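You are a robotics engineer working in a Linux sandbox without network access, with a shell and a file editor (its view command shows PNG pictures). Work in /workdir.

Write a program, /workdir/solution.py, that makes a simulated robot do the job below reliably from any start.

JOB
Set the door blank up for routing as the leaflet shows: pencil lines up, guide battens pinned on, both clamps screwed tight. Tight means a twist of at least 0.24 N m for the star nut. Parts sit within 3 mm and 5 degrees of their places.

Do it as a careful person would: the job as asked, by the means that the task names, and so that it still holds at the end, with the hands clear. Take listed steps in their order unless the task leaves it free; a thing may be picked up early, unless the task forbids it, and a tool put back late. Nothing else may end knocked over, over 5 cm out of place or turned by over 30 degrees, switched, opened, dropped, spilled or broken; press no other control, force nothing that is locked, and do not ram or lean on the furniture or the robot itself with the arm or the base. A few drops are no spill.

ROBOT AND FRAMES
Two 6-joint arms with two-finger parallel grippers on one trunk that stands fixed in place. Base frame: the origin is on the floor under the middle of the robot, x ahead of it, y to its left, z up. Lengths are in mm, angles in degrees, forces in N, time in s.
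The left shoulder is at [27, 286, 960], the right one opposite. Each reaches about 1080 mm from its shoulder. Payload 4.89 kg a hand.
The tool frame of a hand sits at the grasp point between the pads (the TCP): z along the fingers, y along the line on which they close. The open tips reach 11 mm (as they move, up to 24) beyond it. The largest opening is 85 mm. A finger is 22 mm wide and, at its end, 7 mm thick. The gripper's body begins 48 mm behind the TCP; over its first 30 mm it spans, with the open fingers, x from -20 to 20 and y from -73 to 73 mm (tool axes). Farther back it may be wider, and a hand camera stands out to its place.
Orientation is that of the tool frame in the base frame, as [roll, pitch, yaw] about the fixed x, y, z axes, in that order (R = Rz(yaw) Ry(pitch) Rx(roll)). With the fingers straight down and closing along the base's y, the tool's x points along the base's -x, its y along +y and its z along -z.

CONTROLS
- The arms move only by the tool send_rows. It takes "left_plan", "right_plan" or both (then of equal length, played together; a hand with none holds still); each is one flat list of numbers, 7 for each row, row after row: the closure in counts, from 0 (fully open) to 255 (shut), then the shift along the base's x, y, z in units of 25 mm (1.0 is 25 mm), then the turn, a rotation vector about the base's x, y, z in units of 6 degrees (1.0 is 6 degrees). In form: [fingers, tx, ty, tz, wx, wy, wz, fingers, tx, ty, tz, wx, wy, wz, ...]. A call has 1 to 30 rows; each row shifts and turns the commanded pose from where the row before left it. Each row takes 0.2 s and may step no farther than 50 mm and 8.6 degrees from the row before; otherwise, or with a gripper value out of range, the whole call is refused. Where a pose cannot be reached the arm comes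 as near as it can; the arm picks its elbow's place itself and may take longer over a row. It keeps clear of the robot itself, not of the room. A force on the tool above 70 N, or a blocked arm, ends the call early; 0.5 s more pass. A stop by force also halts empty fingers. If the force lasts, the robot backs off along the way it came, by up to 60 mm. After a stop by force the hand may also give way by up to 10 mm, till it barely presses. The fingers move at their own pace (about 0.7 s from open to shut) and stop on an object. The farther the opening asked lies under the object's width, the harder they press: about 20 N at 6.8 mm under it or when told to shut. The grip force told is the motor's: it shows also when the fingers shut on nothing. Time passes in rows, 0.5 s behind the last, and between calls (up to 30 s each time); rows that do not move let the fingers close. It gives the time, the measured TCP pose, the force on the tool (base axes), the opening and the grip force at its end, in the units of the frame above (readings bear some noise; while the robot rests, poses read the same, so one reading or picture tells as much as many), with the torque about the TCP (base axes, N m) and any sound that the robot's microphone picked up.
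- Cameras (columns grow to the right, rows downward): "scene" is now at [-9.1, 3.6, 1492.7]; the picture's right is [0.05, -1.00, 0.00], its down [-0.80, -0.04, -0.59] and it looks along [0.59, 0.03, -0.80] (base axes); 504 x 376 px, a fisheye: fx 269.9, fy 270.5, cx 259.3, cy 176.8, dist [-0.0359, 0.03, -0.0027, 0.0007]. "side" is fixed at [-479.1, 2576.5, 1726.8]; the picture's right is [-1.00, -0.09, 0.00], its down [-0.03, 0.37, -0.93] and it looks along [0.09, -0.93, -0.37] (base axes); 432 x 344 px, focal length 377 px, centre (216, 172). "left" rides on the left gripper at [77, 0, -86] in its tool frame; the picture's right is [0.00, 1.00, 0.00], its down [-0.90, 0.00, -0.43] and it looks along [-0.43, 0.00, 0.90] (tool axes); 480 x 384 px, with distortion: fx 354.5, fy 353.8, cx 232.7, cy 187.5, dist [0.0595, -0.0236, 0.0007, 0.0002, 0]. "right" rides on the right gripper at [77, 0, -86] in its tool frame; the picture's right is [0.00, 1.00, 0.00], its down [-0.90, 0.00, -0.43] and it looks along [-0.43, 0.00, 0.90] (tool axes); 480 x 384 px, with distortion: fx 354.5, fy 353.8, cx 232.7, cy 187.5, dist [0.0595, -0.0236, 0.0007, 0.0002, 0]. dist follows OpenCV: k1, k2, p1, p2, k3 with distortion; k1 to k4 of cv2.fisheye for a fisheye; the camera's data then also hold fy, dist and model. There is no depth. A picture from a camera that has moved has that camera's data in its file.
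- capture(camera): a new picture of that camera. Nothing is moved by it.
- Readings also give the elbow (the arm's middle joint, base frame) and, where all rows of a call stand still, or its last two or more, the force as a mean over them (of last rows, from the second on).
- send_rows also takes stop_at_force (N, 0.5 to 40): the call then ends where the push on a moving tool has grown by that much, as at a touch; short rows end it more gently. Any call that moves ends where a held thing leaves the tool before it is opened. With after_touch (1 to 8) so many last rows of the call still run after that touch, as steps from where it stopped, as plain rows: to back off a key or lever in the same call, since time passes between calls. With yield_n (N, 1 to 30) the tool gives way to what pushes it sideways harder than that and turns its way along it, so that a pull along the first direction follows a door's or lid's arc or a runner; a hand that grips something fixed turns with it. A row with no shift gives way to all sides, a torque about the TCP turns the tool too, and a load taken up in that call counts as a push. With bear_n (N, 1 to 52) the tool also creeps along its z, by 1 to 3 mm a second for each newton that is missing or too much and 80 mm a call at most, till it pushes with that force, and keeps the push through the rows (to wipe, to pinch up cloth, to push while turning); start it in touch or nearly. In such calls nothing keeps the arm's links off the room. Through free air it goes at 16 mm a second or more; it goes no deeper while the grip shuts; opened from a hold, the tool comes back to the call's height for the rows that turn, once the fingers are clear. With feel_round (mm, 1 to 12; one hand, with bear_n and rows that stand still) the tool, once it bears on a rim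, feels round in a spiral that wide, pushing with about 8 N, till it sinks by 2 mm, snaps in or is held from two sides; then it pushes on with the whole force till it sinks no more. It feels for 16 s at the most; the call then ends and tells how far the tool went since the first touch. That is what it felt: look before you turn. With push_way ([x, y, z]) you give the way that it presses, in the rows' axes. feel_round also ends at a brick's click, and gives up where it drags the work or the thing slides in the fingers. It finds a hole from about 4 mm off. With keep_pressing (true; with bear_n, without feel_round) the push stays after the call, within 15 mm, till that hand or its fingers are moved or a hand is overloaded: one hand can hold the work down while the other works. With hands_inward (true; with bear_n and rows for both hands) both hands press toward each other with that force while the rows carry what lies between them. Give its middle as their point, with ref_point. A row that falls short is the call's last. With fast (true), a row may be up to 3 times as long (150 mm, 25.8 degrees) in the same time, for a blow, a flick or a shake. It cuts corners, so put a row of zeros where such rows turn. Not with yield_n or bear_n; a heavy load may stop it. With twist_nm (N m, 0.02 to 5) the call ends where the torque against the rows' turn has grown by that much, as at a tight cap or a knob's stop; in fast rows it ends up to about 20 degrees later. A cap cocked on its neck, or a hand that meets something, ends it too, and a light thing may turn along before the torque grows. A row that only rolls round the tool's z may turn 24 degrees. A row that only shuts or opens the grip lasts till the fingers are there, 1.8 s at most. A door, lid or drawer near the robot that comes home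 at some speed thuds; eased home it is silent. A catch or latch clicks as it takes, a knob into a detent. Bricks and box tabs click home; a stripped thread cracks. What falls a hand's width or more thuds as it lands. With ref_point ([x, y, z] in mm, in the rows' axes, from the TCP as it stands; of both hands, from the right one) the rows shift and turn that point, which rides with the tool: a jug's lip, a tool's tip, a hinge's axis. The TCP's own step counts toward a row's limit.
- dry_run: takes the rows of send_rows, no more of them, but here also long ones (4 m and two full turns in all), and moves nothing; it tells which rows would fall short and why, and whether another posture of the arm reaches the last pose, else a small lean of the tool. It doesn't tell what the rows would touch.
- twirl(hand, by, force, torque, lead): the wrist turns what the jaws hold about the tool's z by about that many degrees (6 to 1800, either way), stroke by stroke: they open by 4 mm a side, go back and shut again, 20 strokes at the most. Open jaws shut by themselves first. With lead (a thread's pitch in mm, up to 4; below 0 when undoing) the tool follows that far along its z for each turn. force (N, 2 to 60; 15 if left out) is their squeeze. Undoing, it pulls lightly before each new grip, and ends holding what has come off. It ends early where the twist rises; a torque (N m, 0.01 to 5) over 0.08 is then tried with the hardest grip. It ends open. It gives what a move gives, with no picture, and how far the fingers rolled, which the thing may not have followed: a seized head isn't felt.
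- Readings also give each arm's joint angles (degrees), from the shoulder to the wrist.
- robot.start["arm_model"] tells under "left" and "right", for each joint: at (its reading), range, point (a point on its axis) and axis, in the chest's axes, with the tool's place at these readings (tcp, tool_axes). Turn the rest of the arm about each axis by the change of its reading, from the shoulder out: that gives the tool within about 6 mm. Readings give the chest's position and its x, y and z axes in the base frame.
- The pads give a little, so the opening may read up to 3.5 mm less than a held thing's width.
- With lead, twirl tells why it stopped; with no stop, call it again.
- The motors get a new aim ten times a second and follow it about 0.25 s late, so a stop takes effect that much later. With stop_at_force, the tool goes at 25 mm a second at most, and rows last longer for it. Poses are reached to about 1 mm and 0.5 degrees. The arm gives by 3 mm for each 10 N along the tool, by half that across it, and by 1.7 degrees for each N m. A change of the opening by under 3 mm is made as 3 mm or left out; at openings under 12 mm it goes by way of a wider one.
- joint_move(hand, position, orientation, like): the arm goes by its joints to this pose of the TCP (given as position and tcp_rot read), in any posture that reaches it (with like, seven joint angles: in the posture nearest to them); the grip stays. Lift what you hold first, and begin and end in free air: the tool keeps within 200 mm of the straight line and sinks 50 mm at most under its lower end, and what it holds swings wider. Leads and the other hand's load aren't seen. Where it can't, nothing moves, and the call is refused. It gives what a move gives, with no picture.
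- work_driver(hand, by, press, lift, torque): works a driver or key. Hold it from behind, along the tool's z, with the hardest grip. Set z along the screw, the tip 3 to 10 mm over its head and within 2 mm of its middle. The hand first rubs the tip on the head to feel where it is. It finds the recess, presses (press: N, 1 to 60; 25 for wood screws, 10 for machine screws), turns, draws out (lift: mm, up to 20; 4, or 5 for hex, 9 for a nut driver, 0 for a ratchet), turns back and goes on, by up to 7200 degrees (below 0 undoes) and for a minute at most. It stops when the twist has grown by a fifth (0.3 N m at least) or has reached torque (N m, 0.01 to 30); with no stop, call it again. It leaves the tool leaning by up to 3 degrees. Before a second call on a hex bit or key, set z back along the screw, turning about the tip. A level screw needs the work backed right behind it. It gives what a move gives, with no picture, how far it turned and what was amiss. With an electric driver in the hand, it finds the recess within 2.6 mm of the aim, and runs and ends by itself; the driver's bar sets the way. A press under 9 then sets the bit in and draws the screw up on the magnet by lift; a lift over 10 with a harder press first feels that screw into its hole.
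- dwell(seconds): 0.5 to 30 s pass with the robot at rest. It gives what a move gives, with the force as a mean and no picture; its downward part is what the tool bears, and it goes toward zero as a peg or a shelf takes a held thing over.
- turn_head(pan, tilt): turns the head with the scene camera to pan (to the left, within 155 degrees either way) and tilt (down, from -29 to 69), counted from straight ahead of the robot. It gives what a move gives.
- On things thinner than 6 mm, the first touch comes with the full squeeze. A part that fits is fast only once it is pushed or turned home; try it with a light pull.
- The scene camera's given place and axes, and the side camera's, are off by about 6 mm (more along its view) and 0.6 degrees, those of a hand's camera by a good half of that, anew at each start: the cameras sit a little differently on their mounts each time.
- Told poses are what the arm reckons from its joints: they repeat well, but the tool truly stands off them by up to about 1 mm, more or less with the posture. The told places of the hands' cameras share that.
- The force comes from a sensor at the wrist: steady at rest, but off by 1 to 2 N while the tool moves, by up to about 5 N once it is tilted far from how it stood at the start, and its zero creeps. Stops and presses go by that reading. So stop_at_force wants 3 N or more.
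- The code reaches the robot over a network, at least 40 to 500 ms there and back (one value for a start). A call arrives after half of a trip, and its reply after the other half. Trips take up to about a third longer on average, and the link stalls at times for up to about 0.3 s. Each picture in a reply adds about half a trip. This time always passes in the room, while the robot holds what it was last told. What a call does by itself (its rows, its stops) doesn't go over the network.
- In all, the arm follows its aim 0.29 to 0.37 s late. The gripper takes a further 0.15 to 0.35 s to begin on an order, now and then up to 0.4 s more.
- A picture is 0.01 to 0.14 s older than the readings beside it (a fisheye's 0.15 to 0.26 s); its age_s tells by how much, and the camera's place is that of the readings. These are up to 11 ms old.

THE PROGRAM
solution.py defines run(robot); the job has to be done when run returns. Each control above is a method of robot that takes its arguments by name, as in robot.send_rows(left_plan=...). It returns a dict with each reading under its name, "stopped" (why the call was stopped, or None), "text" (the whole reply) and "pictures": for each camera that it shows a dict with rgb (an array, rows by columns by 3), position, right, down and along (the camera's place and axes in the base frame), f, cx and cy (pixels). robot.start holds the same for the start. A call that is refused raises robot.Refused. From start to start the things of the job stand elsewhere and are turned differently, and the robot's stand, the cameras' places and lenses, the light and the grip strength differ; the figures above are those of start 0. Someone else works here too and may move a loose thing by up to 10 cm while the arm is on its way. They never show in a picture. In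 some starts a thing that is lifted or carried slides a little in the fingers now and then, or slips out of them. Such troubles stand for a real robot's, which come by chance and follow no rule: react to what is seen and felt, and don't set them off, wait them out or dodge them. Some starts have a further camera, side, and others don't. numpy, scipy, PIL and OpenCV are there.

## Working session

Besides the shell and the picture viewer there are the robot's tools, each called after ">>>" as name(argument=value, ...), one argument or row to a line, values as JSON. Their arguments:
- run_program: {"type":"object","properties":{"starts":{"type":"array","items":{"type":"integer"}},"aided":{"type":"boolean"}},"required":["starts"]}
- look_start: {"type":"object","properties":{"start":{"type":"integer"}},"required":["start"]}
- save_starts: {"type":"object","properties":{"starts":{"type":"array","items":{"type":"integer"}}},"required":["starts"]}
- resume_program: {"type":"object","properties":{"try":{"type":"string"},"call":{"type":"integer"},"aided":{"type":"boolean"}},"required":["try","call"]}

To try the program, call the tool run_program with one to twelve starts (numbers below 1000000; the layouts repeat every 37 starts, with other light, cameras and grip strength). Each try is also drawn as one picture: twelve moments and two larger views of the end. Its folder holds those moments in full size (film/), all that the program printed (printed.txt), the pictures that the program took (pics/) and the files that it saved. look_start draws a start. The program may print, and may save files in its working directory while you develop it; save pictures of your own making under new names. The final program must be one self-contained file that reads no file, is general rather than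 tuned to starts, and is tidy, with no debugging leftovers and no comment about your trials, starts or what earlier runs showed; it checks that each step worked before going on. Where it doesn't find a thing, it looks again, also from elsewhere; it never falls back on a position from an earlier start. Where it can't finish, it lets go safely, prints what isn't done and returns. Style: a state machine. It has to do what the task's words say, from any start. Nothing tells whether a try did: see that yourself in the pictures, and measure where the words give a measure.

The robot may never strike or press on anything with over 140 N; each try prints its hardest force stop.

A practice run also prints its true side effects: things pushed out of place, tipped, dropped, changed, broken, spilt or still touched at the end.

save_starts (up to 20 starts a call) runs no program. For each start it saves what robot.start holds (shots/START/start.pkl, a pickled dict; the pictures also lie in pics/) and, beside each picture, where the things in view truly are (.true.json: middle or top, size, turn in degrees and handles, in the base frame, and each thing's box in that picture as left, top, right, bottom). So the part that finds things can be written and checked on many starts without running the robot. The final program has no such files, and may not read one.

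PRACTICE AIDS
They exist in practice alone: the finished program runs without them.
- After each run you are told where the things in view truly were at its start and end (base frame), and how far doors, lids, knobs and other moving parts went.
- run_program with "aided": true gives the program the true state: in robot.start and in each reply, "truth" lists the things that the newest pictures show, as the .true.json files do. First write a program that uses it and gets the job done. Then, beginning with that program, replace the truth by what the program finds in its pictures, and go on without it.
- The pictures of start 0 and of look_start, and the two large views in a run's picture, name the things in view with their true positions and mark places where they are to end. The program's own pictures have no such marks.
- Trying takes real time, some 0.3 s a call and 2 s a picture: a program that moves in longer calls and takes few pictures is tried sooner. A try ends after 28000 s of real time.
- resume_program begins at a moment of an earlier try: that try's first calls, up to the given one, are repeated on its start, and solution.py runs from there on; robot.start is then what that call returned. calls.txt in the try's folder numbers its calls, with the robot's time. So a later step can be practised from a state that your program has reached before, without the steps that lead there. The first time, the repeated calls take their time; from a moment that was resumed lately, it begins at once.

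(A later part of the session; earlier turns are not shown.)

```bash
cd /workdir && cat src/g_plan.py
```

```text
# ---------------------------------------------------------------- choosing grips

HOVER = 42.0
ROOM_COST = {8: 0.0, 4: 0.3, 2: 1.5, 1: 4.0, 0: np.inf}

# The way into a seat, as (shift toward the jig's middle, height) of the part; the last is where it is let go.
WAYS_IN = {STRIP: ((2.5, 48), (2.5, 14), (0, 14), (0, 0)),
           DOOR: ((0, 29), (0, 0)),
           LONG: ((2.5, 17), (2.5, 0.5), (-1.4, 0.5)),
           SHORT: ((-2.0, 14), (-2.0, 6), (0.5, 6), (0.5, 0)),
           PIN: ((0, 31), (0, 11)),
           BAR: ((0, 34), (0, 0)),
           NUT: ((0, 22), (0, 10))}


class Grip:
    """A way to hold a thing, given by the point between the fingertips as the thing lies.

    A direct grip serves to seat the part or, where it has fallen over, to right it."""

    def __init__(self, kind, x, y, low, angles, width, cost, direct, slack=((18, 0), (11, 0.3), (6, 1.5)), roll=0):
        yaw, tilt, skew = angles
        self.slack = ((8, 0.3),) if skew else slack
        rise = 11 * abs(np.sin(np.radians(tilt))) + (width / 2 + 11.5) * abs(np.sin(np.radians(skew)))
        tool = hand_pose((x, y, low + rise), yaw, tilt, skew)
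        self.pose = flat(0, 0, 0, roll) * kind.lying.inv() * tool.moved(-tip_reach(width) * tool.R[:, 2])
        self.width, self.direct = width, direct
        self.cost, self.family = cost + abs(skew) * 0.4, self


class Shove:
    """A way to push a lying thing along with the shut fingertips, from behind a point of one of its faces."""

    GAP = 4.5
    width, slack = 0, ((0, 0),)

    def __init__(self, kind, point, inward, steer, aside, yaw, tilt, skew):
        way, across, _ = turn("z", inward + steer).T
        tool = hand_pose(aside * across, inward + steer + yaw, tilt, skew) * Pose((0, 0, -tip_reach(0)))
        skin = tool(hand_skin(0)[0])
        lift = max(point[2] - skin[np.abs(skin @ across) < 3.6, 2].min(initial=99), 0.8 - skin[:, 2].min())
        depth = kind.size[2] - lift - skin[:, 2]
        self.central = all((skin[depth > 2.2] @ across * side > 1).any() for side in SIGNS)
        lead = (skin[depth > 0] @ way).max(initial=-99) + self.GAP + abs(steer) / 10
        self.pose = kind.lying.inv() * tool.moved((*point[:2], lift) - lead * way)
        self.way, self.steer = kind.lying.R.T @ way, steer
        self.swing = kind.lying.inv() * flat(*point, steer) * flat(*point).inv() * kind.lying
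        self.cost, self.family = (tilt / 35) ** 2 + abs(skew) / 12 + abs(aside) / 3 + abs(steer) / 15, (kind, inward)


TILTS = [(tilt, (tilt / 18) ** 2) for tilt in (0, 8, 15, 22, 30, 38, 45, -8, -15, -22, -30, -40)]


def pin_grips():
    """By the head from behind, which seats it; else across, end to end, by the head's two faces, or standing."""
    found = [Grip(PIN, 7 - 11 * np.cos(np.radians(tilt)), 0, 0.3, (0, tilt, 0), 14, abs(tilt + 45) / 10, True)
             for tilt in (-45, -38, -52)]
    found += [Grip(PIN, x, 0, 1.5, (yaw, tilt, 0), 14 if x > -10 else 6, cost + extra, False)
              for x, extra in ((7, 0), (12, 1), (2, 1), (16, 1.8), (-2, 1.8), (-14, 2), (-20, 2.5), (-26, 3.5))
              for yaw in (0, 180) for tilt, cost in TILTS if abs(tilt) < 25]
    endwise = [(-6, y, 1.8, 0, 40, 3 + y / 4) for y in (0, 4)] + [(7, 14.6, 1.8, 0, 14, 6)]
    endwise += [(7, y, 9.7 - 0.44 * skew, skew, 14, 3 + y / 4) for y in (0, 4, 7, 9) for skew in (0, 6, 12)]
    found += [Grip(PIN, x, side * y, low, (way * 90, 0, way * skew), width, cost + extra, False, roll=roll)
              for x, y, low, skew, width, extra in endwise for side in SIGNS for way in SIGNS
              for roll, cost in TILTS if abs(roll) < 35]
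    return found + [Grip(PIN, x, 0, low, (yaw, tilt * np.cos(np.radians(yaw)), 0), 14, 2 + x / 5, False)
                    for x, low in ((3, -4), (6, -4), (3, 0), (6, 0)) for yaw in (0, 180) for tilt in (-65, -85)]


def slat_grips(kind):
    """Across a strip, batten or bar, anywhere along it."""
    length, width, _ = kind.size
    least, most = {LONG: 38, SHORT: 5}.get(kind, 0), length / 2 + (3 if kind.period == 180 else -30)
    offsets = [offset for offset in least + 12 * np.arange(-15, 15) if abs(offset) < most]
    return [Grip(kind, -offset, 0, 1.8, (yaw, tilt, skew), width, cost + (offset / (length / 4)) ** 2,
                 kind in ORDER and skew == 0 and -25 < tilt < 35 and least <= offset < min(least + 38, length / 2 - 12))
            for offset in offsets for yaw in range(0, kind.period, 180) for tilt, cost in TILTS for skew in (0, 7, -7, 13, -13)]


def righting_grips(kind):
    """Grips that leave the wrist enough swing to turn a fallen part back."""
    length, width, height = kind.size
    if kind.proper is NUT:
        return [Grip(kind, -8, 0, 1.0, (0, -62, 0), 34.8, 0, True)]
    if height > width:
        return [Grip(kind, x * length, 0, 13, (yaw, tilt, 0), width, cost + 4 * abs(x), True)
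                for x in (0, 0.15, -0.15) for yaw in (0, 180) for tilt, cost in TILTS if abs(tilt) < 20]
    return [Grip(kind, length / 2 - 38, 0, 1.8, (0, -50, 0), width, 0, True)]


@lru_cache(maxsize=None)
def grips(kind):
    """All grips for a kind, the best first."""
    if kind is DOOR:
        found = [Grip(kind, 0, 0, 2.0, (90, tilt, 0), 28, cost, True, ((14.5, 0),)) for tilt, cost in TILTS if abs(tilt) < 25]
    elif kind.proper is NUT:
        found = [Grip(kind, 0, 0, max(2.0, 7 - abs(tilt) / 5) if kind is NUT else 1.5, (0, tilt, 0), 34.8, cost,
                      kind is NUT and tilt == 0) for tilt, cost in TILTS]
    else:
        found = pin_grips() if kind is PIN else slat_grips(kind)
    return sorted(found + ([] if kind in ORDER else righting_grips(kind)), key=lambda grip: grip.cost)


@lru_cache(maxsize=None)
def shoves(kind):
    """All shoves for a kind, the best first. A pin rolls sideways, so it is pushed on its head's top or hooked under it."""
    length, width, _ = kind.size
    if kind is PIN:
        faces = [((14, 0, 1.5), 180, steer) for steer in (0, 12, -12, 24, -24)] + [((0, 0, 9.7), 0, steer) for steer in (0, 12, -12)]
    else:
        faces = [((-length / 2, 0, 1.4), 0, 0), ((0, -width / 2, 1.4), 90, 0)]
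    stances = [(yaw, sign * tilt, 0) for yaw, sign in ((0, 1), (180, -1)) for tilt in (0, -15, -30, -45)]
    stances += [(sign * 90, tilt, sign * skew) for sign in SIGNS for tilt in (0, 7, -7, 15, -15, 30, -30, 45, -45) for skew in (0, 14, -20)]
    found = [Shove(kind, np.array(point), inward, steer, aside, *angles) for point, inward, steer in faces
             for aside in (0, 3, -3, 6, -6, 8, -8, 9.5, -9.5) for angles in stances]
    return sorted((shove for shove in found if shove.central), key=lambda shove: shove.cost)


def variants(kind, pose):
    """The poses that look the same."""
    round_thing = kind is PIN and pose.lean < 50 or kind is NUT and pose.lean > 20
    return [pose * flat(0, 0, 0, yaw) for yaw in range(0, 360, 20 if round_thing else kind.period)]


def hold_cost(relief, hand, tool, grip, hover=HOVER):
    """How tight the tool pose is for the open hand (infinite if it won't do), and the best opening for it."""
    if not (relief.reaches(hand, tool) and relief.reaches(hand, tool.raised(hover))):
        return np.inf, None
    reach, roll, _ = posture(hand, tool)
    strain = max(0.0, 12 - reach) / 12 + (roll / 200) ** 2 + max(0.0, 130 - tool.lean) / 5
    return min((strain + cost + ROOM_COST[relief.room(tool, grip.width + slack)], grip.width + slack)
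               for slack, cost in grip.slack)


class Move:
    """One thing taken by one hand to its seat or, with no seat, carried or pushed to a free place on the table."""

    def __init__(self, cost, hand, thing, source, grip, opening):
        self.cost, self.hand, self.thing, self.grip = cost, hand, thing, grip
        self.opening = self.release = opening
        self.twist = thing.pose.inv() * source
        self.target = self.seat = self.distance = self.way = None
        self.placed = False

    @property
    def source(self):
        return self.thing.pose * self.twist

    @property
    def tool(self):
        return self.source * self.grip.pose

    def shoved(self, distance):
        """The shift of a shove that goes so far, and the thing's pose after it."""
        shift = distance * unit(self.source.R @ self.grip.way * [1, 1, 0])
        return shift, (self.source * self.grip.swing).moved(shift)


def picks(relief, thing, options, leeway=1.0):
    """Ways to get at the thing with these grips, from the best to those that cost so much more."""
    found, bound = [], np.inf
    for grip in options:
        if grip.cost > bound:
            break
        for hand, source in itertools.product(HANDS, variants(thing.kind, thing.pose)):
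            cost, opening = hold_cost(relief, hand, source * grip.pose, grip)
            cost += grip.cost + 1.5 * relief.bench.failed_grips[grip.family]
            if np.isfinite(cost):
                found.append(Move(cost, hand, thing, source, grip, opening))
                bound = min(bound, cost + leeway)
    return sorted((move for move in found if move.cost <= bound), key=lambda move: move.cost)


def seating_move(relief, thing, seat):
    """The best way to take the thing straight to its seat; the target is given in the jig's frame."""
    kind, moves = thing.kind, []
    top, low = WAYS_IN[kind][0][1], WAYS_IN[kind][-1][1]
    for move in picks(relief, thing, [grip for grip in grips(kind) if grip.direct], np.inf):
        if moves and move.cost > min(other.cost for other in moves):
            break
        ends = [(*hold_cost(relief, move.hand, (relief.bench.jig * target).raised(low) * move.grip.pose, move.grip, top - low + 10),
                 target) for target in variants(kind, seat)]
        cost, move.release, move.target = min(ends, key=lambda end: end[0])
        move.cost, move.seat = move.cost + cost, seat
        moves += [move] * bool(np.isfinite(cost))
    return min(moves, key=lambda move: move.cost, default=None)


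def free_places(relief, kind, near):
    """Poses on the open table along its front with room round the thing, those near a pose first."""
    bench = relief.bench
    skin = box_skin(*zip(kind.skin.min(0) - 12, kind.skin.max(0) + 12), 12.0)
    middle = (bench.front + bench.jig.p[0] - JIG.size[0] / 2) / 2
    spots = itertools.product((0, 20, -20), bench.jig.p[1] + np.arange(-360, 361, 40), range(0, 360 if kind.period > 180 else 180, 45))
    for dx, y, yaw in sorted(spots, key=lambda s: abs(s[0] - 5) * 3 + abs(s[1] - near.p[1]) + 30 * (s[2] % 90 > 0)):
        pose = flat(middle + dx, y, bench.table, yaw) * kind.lying
        footprint = pose(skin) * [1, 1, 0] + UP * (bench.table + 1)
        if footprint[:, 0].min() > bench.front + 10 and relief.gap(footprint, 8) > 0:
            yield pose


def righting_way(bench, kind, place, grip):
    """Tool poses that set a fallen part down on a place, turned far enough to come to lie better.

    An upturned batten goes end over end: its far end trails on the table while it swings between the pads."""
    length, width, height = kind.size
    if kind.proper is NUT or height > width:
        goal = resting(bench, place * kind.righted * grip.pose, grip)
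        return [goal.raised(20), goal]
    way = []
    for angle in range(20, 91, 10):
        sin, cos = np.sin(np.radians(angle)), np.cos(np.radians(angle))
        pivot = (length / 2 + (90 - angle) / 4 - (length - 30) * sin, 0, (length - 30) * cos + 14 * sin)
        way.append(place * hand_pose(pivot, 0, np.interp(angle, (45, 90), (60, 25))) * Pose((0, 0, 9 - tip_reach(width))))
    return [way[0].raised(15)] + way[1:]


def righting_move(relief, thing):
    """A way to turn a part that has fallen over and to lay it on a free place."""
    kind, plans = thing.kind, []
    starts = picks(relief, thing, [grip for grip in grips(kind) if grip.direct], 2.0)[:6]
    for rank, place in enumerate(itertools.islice(free_places(relief, kind.proper, thing.pose), 16) if starts else ()):
        for move, target in itertools.product(starts, variants(kind.proper, place)):
            way = righting_way(relief.bench, kind, target, move.grip)
            cost, release = hold_cost(relief, move.hand, way[-1], move.grip)
            if all(relief.reaches(move.hand, tool, 8.0) and relief.room(tool, move.grip.width) > 2 for tool in way):
                plans.append((move.cost + cost + 0.05 * rank, move, target, way, release))
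    cost, move, *plan = min(plans, key=lambda plan: plan[0], default=(np.inf, None))
    if not np.isfinite(cost):
        return None
    move.cost, (move.target, move.way, move.release) = cost, plan
    return move


def direct_move(relief, thing, seat):
    return seating_move(relief, thing, seat) if thing.kind in ORDER else righting_move(relief, thing)


def staging_move(relief, thing, seat):
    """A way to lay the thing down where a direct grip can be had."""
    kind, bench, plans = thing.kind, relief.bench, []
    starts = picks(relief, thing, grips(kind))[:4]
    for place in free_places(relief, kind, thing.pose) if starts else ():
        options = [(move.cost + hold_cost(relief, move.hand, resting(bench, target * move.grip.pose, move.grip), move.grip)[0],
                    move, target)
                   for move in starts for target in variants(kind, place)]
        cost, move, target = min(options, key=lambda option: option[0])
        onward = np.isfinite(cost) and direct_move(relief, Thing(kind, place), seat)
        if onward:
            plans.append((cost + onward.cost + 0.05 * len(plans), move, target))
        if len(plans) == 8:
            break
    if not plans:
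        return None
    cost, move, move.target = min(plans, key=lambda plan: plan[0])
    move.cost = cost + 2
    return move


def resting(bench, tool, grip):
    """The tool's pose, raised if the fingers would stand in the table."""
    return tool.raised(max(0.0, bench.table + 0.6 - tool(hand_skin(round(grip.width))[0])[:, 2].min()))


def shoving_move(relief, thing):
    """A way to push the thing to where the fingers get round it."""
    kind, groups, plans = thing.kind, defaultdict(list), []
    core = np.vstack([SHANK[5:], box_skin((-4, 4), (-4, 4), (1, 13), 4.0)]) if kind is PIN else box_skin(*np.outer(kind.size[:2] / 2 - (3, 9), SIGNS), (2, 2), 6.0)
    for move in picks(relief, thing, shoves(kind), np.inf):
        groups[tuple(move.shoved(100)[0].round())].append(move)
    for able in groups.values():
        for distance in range(10, 181, 10):
            shift, pose = able[0].shoved(distance)
            able = [m for m in able[:30] if np.isfinite(hold_cost(relief, m.hand, m.tool.moved(shift), m.grip)[0])]
            if not able or relief.gap(pose(core), 1) < 0 or pose(core)[:, 0].min() < relief.bench.front + 20:
                break
            onward = distance % 20 == 0 and picks(relief, Thing(kind, pose), grips(kind), 0.0)
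            if onward:
                plans.append((able[0].cost + onward[0].cost + distance / 80, able[0], distance))
            if onward and onward[0].cost < 0.7:
                break
    if not plans:
        return None
    cost, move, move.distance = min(plans, key=lambda plan: plan[0])
    move.cost = cost + 5
    return move


def best_move(bench, things, seat, aside=False):
    """The best move toward filling the seat with one of these things, or toward setting one aside."""
    reliefs = [(Relief(bench.without(thing)), thing) for thing in things]
    moves = [] if aside else [direct_move(*pair, seat) for pair in reliefs]
    if all(move is None or move.cost > 6 for move in moves):
        moves += [staging_move(*pair, seat) for pair in reliefs]
    if all(move is None or move.cost > 7 for move in moves):
        moves += [shoving_move(*pair) for pair in reliefs]
    return min(filter(None, moves), key=lambda move: move.cost, default=None)
```

```bash
cd /workdir && sed -n 1,290p src/h_job.py
```

```text
# ---------------------------------------------------------------- the job

USUAL_TABLE_HEIGHT = 740.0
PARKED = {"left": hand_pose((480, 420, 1120)), "right": hand_pose((500, -300, 1120))}
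SURVEY = {"right": ((700, -440), (930, -440), (930, -150), (700, -150)),
          "left": ((700, 440), (930, 440), (930, 150), (700, 150))}
CAUGHT = {STRIP: 6.0, DOOR: 8.0, LONG: 7.0, SHORT: 4.5, PIN: 8.0, BAR: 5.0, NUT: 8.0}
PRESS_DOWN = [0.0, 0.0, -1.0]
ASIDE = defaultdict(lambda: 2.9, {LONG: 1.9})
PROUD = defaultdict(lambda: 5.0, {SHORT: 4.5, PIN: 3.5, NUT: 2.8})
FOUND = defaultdict(lambda: 0.8, {PIN: 0.53})
TRIES_PER_PART = 30
PITCH, TIGHTENING_TORQUE = 1.25, 0.35


def misfit(kind, pose, place):
    """How far a part stands aside from a place, and how far over it, at the most."""
    points = np.array([(0, 0, -10), (0, 0, 14)]) if kind in (PIN, NUT) else kind.skin[kind.skin[:, 2] == 0]
    misses = [place.local(variant(points)) - points for variant in variants(kind, pose)]
    return min((norm(miss[:, :2]).max(), miss[:, 2].max()) for miss in misses)


class Setback(Exception):
    """A step has failed; the job goes on from a fresh plan."""


class Job:
    """A state machine: each state is a method that returns the next one."""

    def __init__(self, robot):
        self.robot = robot
        self.arms = {hand: Arm(robot, hand) for hand in HANDS}
        self.arm = self.arms["right"]
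        links, hand = posture("right", self.arm.pose)[2], self.arm.pose(ANY_OPENING)
        self.bench = Bench(USUAL_TABLE_HEIGHT, min(links[:, 1].min() - LINK_RADIUS - 1, hand[:, 1].min() - 13))
        self.jigs = {}
        self.move = self.held = None
        self.tight = False
        self.tries, self.trouble = 0, "too many tries"

    def run(self, state):
        endings = {self.give_up: self.park, self.park: self.report, self.report: None}
        while state:
            note(state.__name__)
            try:
                state = state()
            except (Setback, self.robot.Refused) as why:
                note("SETBACK", why)
                self.tries, self.trouble = self.tries + 1, why
                state = endings.get(state, self.recover)
            if state and state not in endings and self.tries > TRIES_PER_PART:
                state = self.give_up

    # -------- moving and looking

    def use(self, hand):
        """Makes this the working arm, after parking the other."""
        for other in self.arms.values():
            if other.hand != hand and norm(other.pose.p - PARKED[other.hand].p) > 20:
                self.arm = other
                self.travel(PARKED[other.hand])
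        self.arm = self.arms[hand]
        self.bench.jig = self.jigs.get(hand, self.bench.jig)

    def travel(self, goal, opening=None):
        """Takes the working hand, with what it holds, to the goal by a free way; tells whether there was one."""
        arm, bench, carrying = self.arm, self.bench, self.held is not None
        if opening is not None and opening < arm.opening - 3:
            arm.grip(opening)
        skin = ANY_OPENING if (opening or 0) > arm.opening + 3 else np.vstack(hand_skin(round(arm.opening)))
        if carrying:
            bench, skin = bench.without(self.move.thing), np.vstack([skin, self.held(self.move.thing.kind.skin)])
        relief = Relief(bench)
        way = relief.route(arm.hand, arm.pose, goal, skin)
        if way is None:
            note("no way", arm.pose, goal)
            return False
        arm.asked = arm.asked if opening is None else opening
        rows = relief.low_rows(arm.hand, way, skin) if carrying else rows_along(arm.hand, way, 48.0)
        if not arm.send(rows + [goal]):
            raise Setback("the %s arm was stopped on its way: %s" % (arm.hand, arm.reply["stopped"]))
        if carrying:
            self.keep_hold()
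        return True

    def withdraw(self):
        """Raises the hand until it could open wide."""
        arm, relief = self.arm, Relief(self.bench)
        way = [arm.pose]
        while len(way) < 8 and (len(way) < 3 or relief.gap(way[-1](ANY_OPENING), 8) < 9):
            way.append(way[-1].raised(20))
        arm.go(way[2], drawn_in(arm.hand, way[-1]))

    def look_at(self, target, distance, **choice):
        """A view of the target by the working hand, as a list: empty where it finds no place to look from."""
        for tool in itertools.islice(vantages(self.arm.hand, Relief(self.bench), np.array(target, float), distance, **choice), 6):
            if self.travel(tool, 85.0):
                return [self.arm.look()]
        return []

    def look_round(self, target, distance):
        """Two views of the target from places apart."""
        yaw, aside = 0.5 * stance(self.arm.pose)[0], 0.2 * distance * turn("z", 135 + 70 * self.tries)[:, 0]
        return [view for side in SIGNS for view in self.look_at(target + side * aside, distance, yaw=yaw)]

    def scan(self):
        """Views of the whole table, from a little elsewhere after each setback."""
        views, shift = [], 45 * turn("z", 100 * self.tries)[:, 0] * bool(self.tries)
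        for hand in ("right", "left"):
            self.use(hand)
            for x, y in SURVEY[hand]:
                views += self.look_at(shift + (x, y, self.bench.table), 400.0)
        return views

    # -------- getting to know the bench

    def find_wall(self):
        """The table's right edge tells how far the right arm may go."""
        self.use("right")
        views = self.look_at((780, -520, self.bench.table), 480.0)
        edge = views and table_edge(views, self.bench.table, 1)
        if edge:
            self.bench.wall = min(self.bench.wall, edge - 10)
        return self.survey

    def survey(self):
        """Finds the jig, learns from it how each hand's camera sits, and maps the table."""
        bench, views, jigs = self.bench, self.scan(), {}
        bench.jig = find_jig(views, bench.table)
        if bench.jig is None:
            raise Setback("the jig was not found")
        for hand, side in (("left", 1), ("right", -1)):
            self.use(hand)
            own = [view for view in views if view.hand == hand]
            for yaw in (70, 0, -75):
                own += self.look_at(bench.jig((-20, side * 50, 15)), 300.0, yaw=side * yaw, yaws=(0, 10, -10))
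            self.arm.mount, jigs[hand], support = calibrate(own, bench.jig)
            note(hand, self.arm.mount.p - MOUNT.p, jigs[hand], support)
            if support < 0.7:
                raise Setback("the jig's edges don't match in the %s hand's pictures" % hand)
        bench.jig, bench.table = jigs["right"], np.mean([jig.p[2] for jig in jigs.values()]) - BOARD
        wall, bench.front = (table_edge(views, bench.table, axis) for axis in (1, 0))
        if wall is None or bench.front is None:
            raise Setback("the table's edges were not found")
        bench.wall, self.jigs = wall - 15, jigs
        self.take_stock(views)
        return self.choose

    def take_stock(self, views):
        for kinds in (FLAT_KINDS, (PIN,)):
            find_things(views, self.bench, kinds)
            map_clutter(views, self.bench)
        note(self.bench.table, self.bench.wall, self.bench.front, len(self.bench.things))

    def search(self):
        """Looks over the whole table again, and then on the jig."""
        bench, views, kind = self.bench, self.scan(), self.next_seat()[0]
        refresh(views, bench)
        self.take_stock(views)
        if not bench.loose(kind):
            found = locate(kind, self.look_round(bench.jig((0, 0, 30)), 420.0), bench, bench.jig, 150.0)
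            bench.things += [thing for thing in ranked(found)[:1] if thing.support > FOUND[kind] - 0.08]
        if not bench.loose(kind):
            self.tries += 6
            raise Setback("a %s was not found" % kind.name)
        return self.choose

    # -------- taking a part

    def next_seat(self, kinds=ORDER):
        filled = [thing.seat for thing in self.bench.things]
        return next(((kind, seat) for kind in kinds for seat in kind.seats if seat not in filled), (None, None))

    def plan(self, things):
        kind = things[0].kind.proper
        self.move = best_move(self.bench, things, self.next_seat([kind])[1], aside=kind is not self.next_seat()[0])
        if self.move is None:
            self.bench.things = [thing for thing in self.bench.things if thing not in things]
            raise Setback("no grip was found for a " + kind.name)

    def choose(self):
        self.move, self.tight, self.tries = None, False, self.tries + 1
        kind, seat = self.next_seat()
        if kind is None:
            return self.park
        things = self.bench.over(kind, seat)[:1] or self.bench.loose(kind)
        if not things:
            return self.search
        self.plan(things)
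        note(self.move.hand, self.move.thing, stance(self.move.tool), "cost %.1f" % self.move.cost, self.move.seat)
        return self.approach

    def approach(self):
        """Looks at the thing from above, and once more from just over the grip, as it may have been moved."""
        bench, thing = self.bench, self.move.thing
        self.use(self.move.hand)
        views = self.look_at(thing.pose.p, 170.0 + 0.55 * thing.kind.size[0], yaw=stance(self.move.tool)[0] * 0.6)
        count = len(bench.loose(thing.kind.proper))
        if views and thing in refresh(views, bench, thing):
            return self.check if len(bench.loose(thing.kind.proper)) < count else self.choose
        self.plan([thing])
        move = self.move
        self.use(move.hand)
        if not self.travel(move.tool.raised(HOVER), move.opening):
            raise Setback("there was no way to the " + thing.kind.name)
        before = move.tool
        if not refit(thing, [self.arm.look()], bench) or norm(move.tool.p - before.p) > 3:
            raise Setback("the %s has moved" % thing.kind.name)
        note(thing, move.tool.p - before.p, stance(move.tool), move.opening)
        return self.grasp if move.grip.width else self.shove

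    def shove(self):
        """Sets the shut fingertips down behind the thing and pushes it along."""
        move, arm = self.move, self.arm
        arm.go(move.tool.raised(20))
        arm.go(move.tool, step=5.0, stop_at_force=4.0)
        note("at", off(arm.pose, move.tool), arm.force)
        if arm.pose.p[2] > move.tool.p[2] + 1.5:
            raise Setback("the fingers did not get behind the " + move.thing.kind.name)
        start, (shift, _) = arm.pose, move.shoved(move.distance + Shove.GAP)
        went = arm.go(move.tool.moved(shift), step=5.0, stop_at_force=10.0)
        note("shoved", move.grip.family[1], move.grip.steer, move.distance, went, norm(arm.pose.p - start.p), arm.force)
        move.thing.pose = move.shoved(max(0.0, norm(arm.pose.p - start.p) - Shove.GAP))[1]
        self.bench.failed_grips[move.grip.family] += 1
        arm.go(arm.pose.moved(-3 * unit(shift)))
        self.withdraw()
        return self.choose

    def holding(self):
        width = self.move.grip.width
        return max(1.5, width - 4) < self.arm.opening < width + 4

    def keep_hold(self):
        if not self.holding():
            raise Setback("the %s slipped out" % self.move.thing.kind.name)

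    def grasp(self):
        move, arm = self.move, self.arm
        arm.go(move.tool.raised(24))
        if arm.go(move.tool, step=8.0, stop_at_force=5.0) or arm.pose.p[2] < move.tool.p[2] + 1.0:
            note("at", off(arm.pose, move.tool))
            miss = move.tool.local(arm.pose.p) * [1, 0, 1]
            arm.grip(max(0.0, move.grip.width - 10))
            note("width", arm.opening, arm.force)
            if self.holding():
                self.held = move.grip.pose.inv().moved(-miss)
                arm.go(arm.pose.raised(HOVER - 12), step=12.0)
                if move.thing.kind is DOOR and not self.bench.loose(REST):
                    self.bench.things.append(Thing(REST, move.thing.pose.at_height(self.bench.table)))
                self.keep_hold()
                return self.carry if move.seat else self.turn_over if move.way else self.lay_down
            arm.grip(move.opening)
        raise Setback("the grip on the %s missed" % move.thing.kind.name)

    def lay_down(self):
        """Lays the held thing on the place planned for it, else on any free one."""
        move, arm, bench = self.move, self.arm, self.bench
        relief, kind = Relief(bench.without(move.thing)), move.thing.kind
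        others = itertools.islice(free_places(relief, kind, arm.pose), 40)
        places = [move.target] * (move.seat is None) + [place for other in others for place in variants(kind, other)]
        for hold, place in itertools.product((self.held.inv(), move.grip.pose), places):
            goal = resting(bench, place * hold, move.grip)
            cost, opening = hold_cost(relief, arm.hand, goal, move.grip)
            if cost < 6 and self.travel(goal.raised(20)):
                arm.go(goal.raised(0.3), step=4.0, stop_at_force=4.0)
                move.thing.pose, self.held = place, None
                arm.grip(opening)
                self.withdraw()
                return self.inspect if move.seat else self.choose
        raise Setback("there was no place to lay the %s down" % kind.name)

    def turn_over(self):
        """Sets a part that had fallen over down again, turned back, and draws the fingers out from under it."""
        move, arm = self.move, self.arm
        if not self.travel(move.way[0]):
            raise Setback("there was no way to turn the %s over" % move.thing.kind.name)
        went = arm.go(*move.way[1:], step=12.0, stop_at_force=15.0)
        note("turned", went, off(arm.pose, move.way[-1]), arm.force, arm.opening)
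        move.thing.pose, self.held = move.target, None
        arm.grip(move.release)
        arm.go(arm.pose * Pose((0, 0, -25)), step=10.0)
        self.withdraw()
        return self.check

    # -------- putting a part into its seat

    def feel_load(self, view):
        """Measures how the thing sits between the pads."""
```

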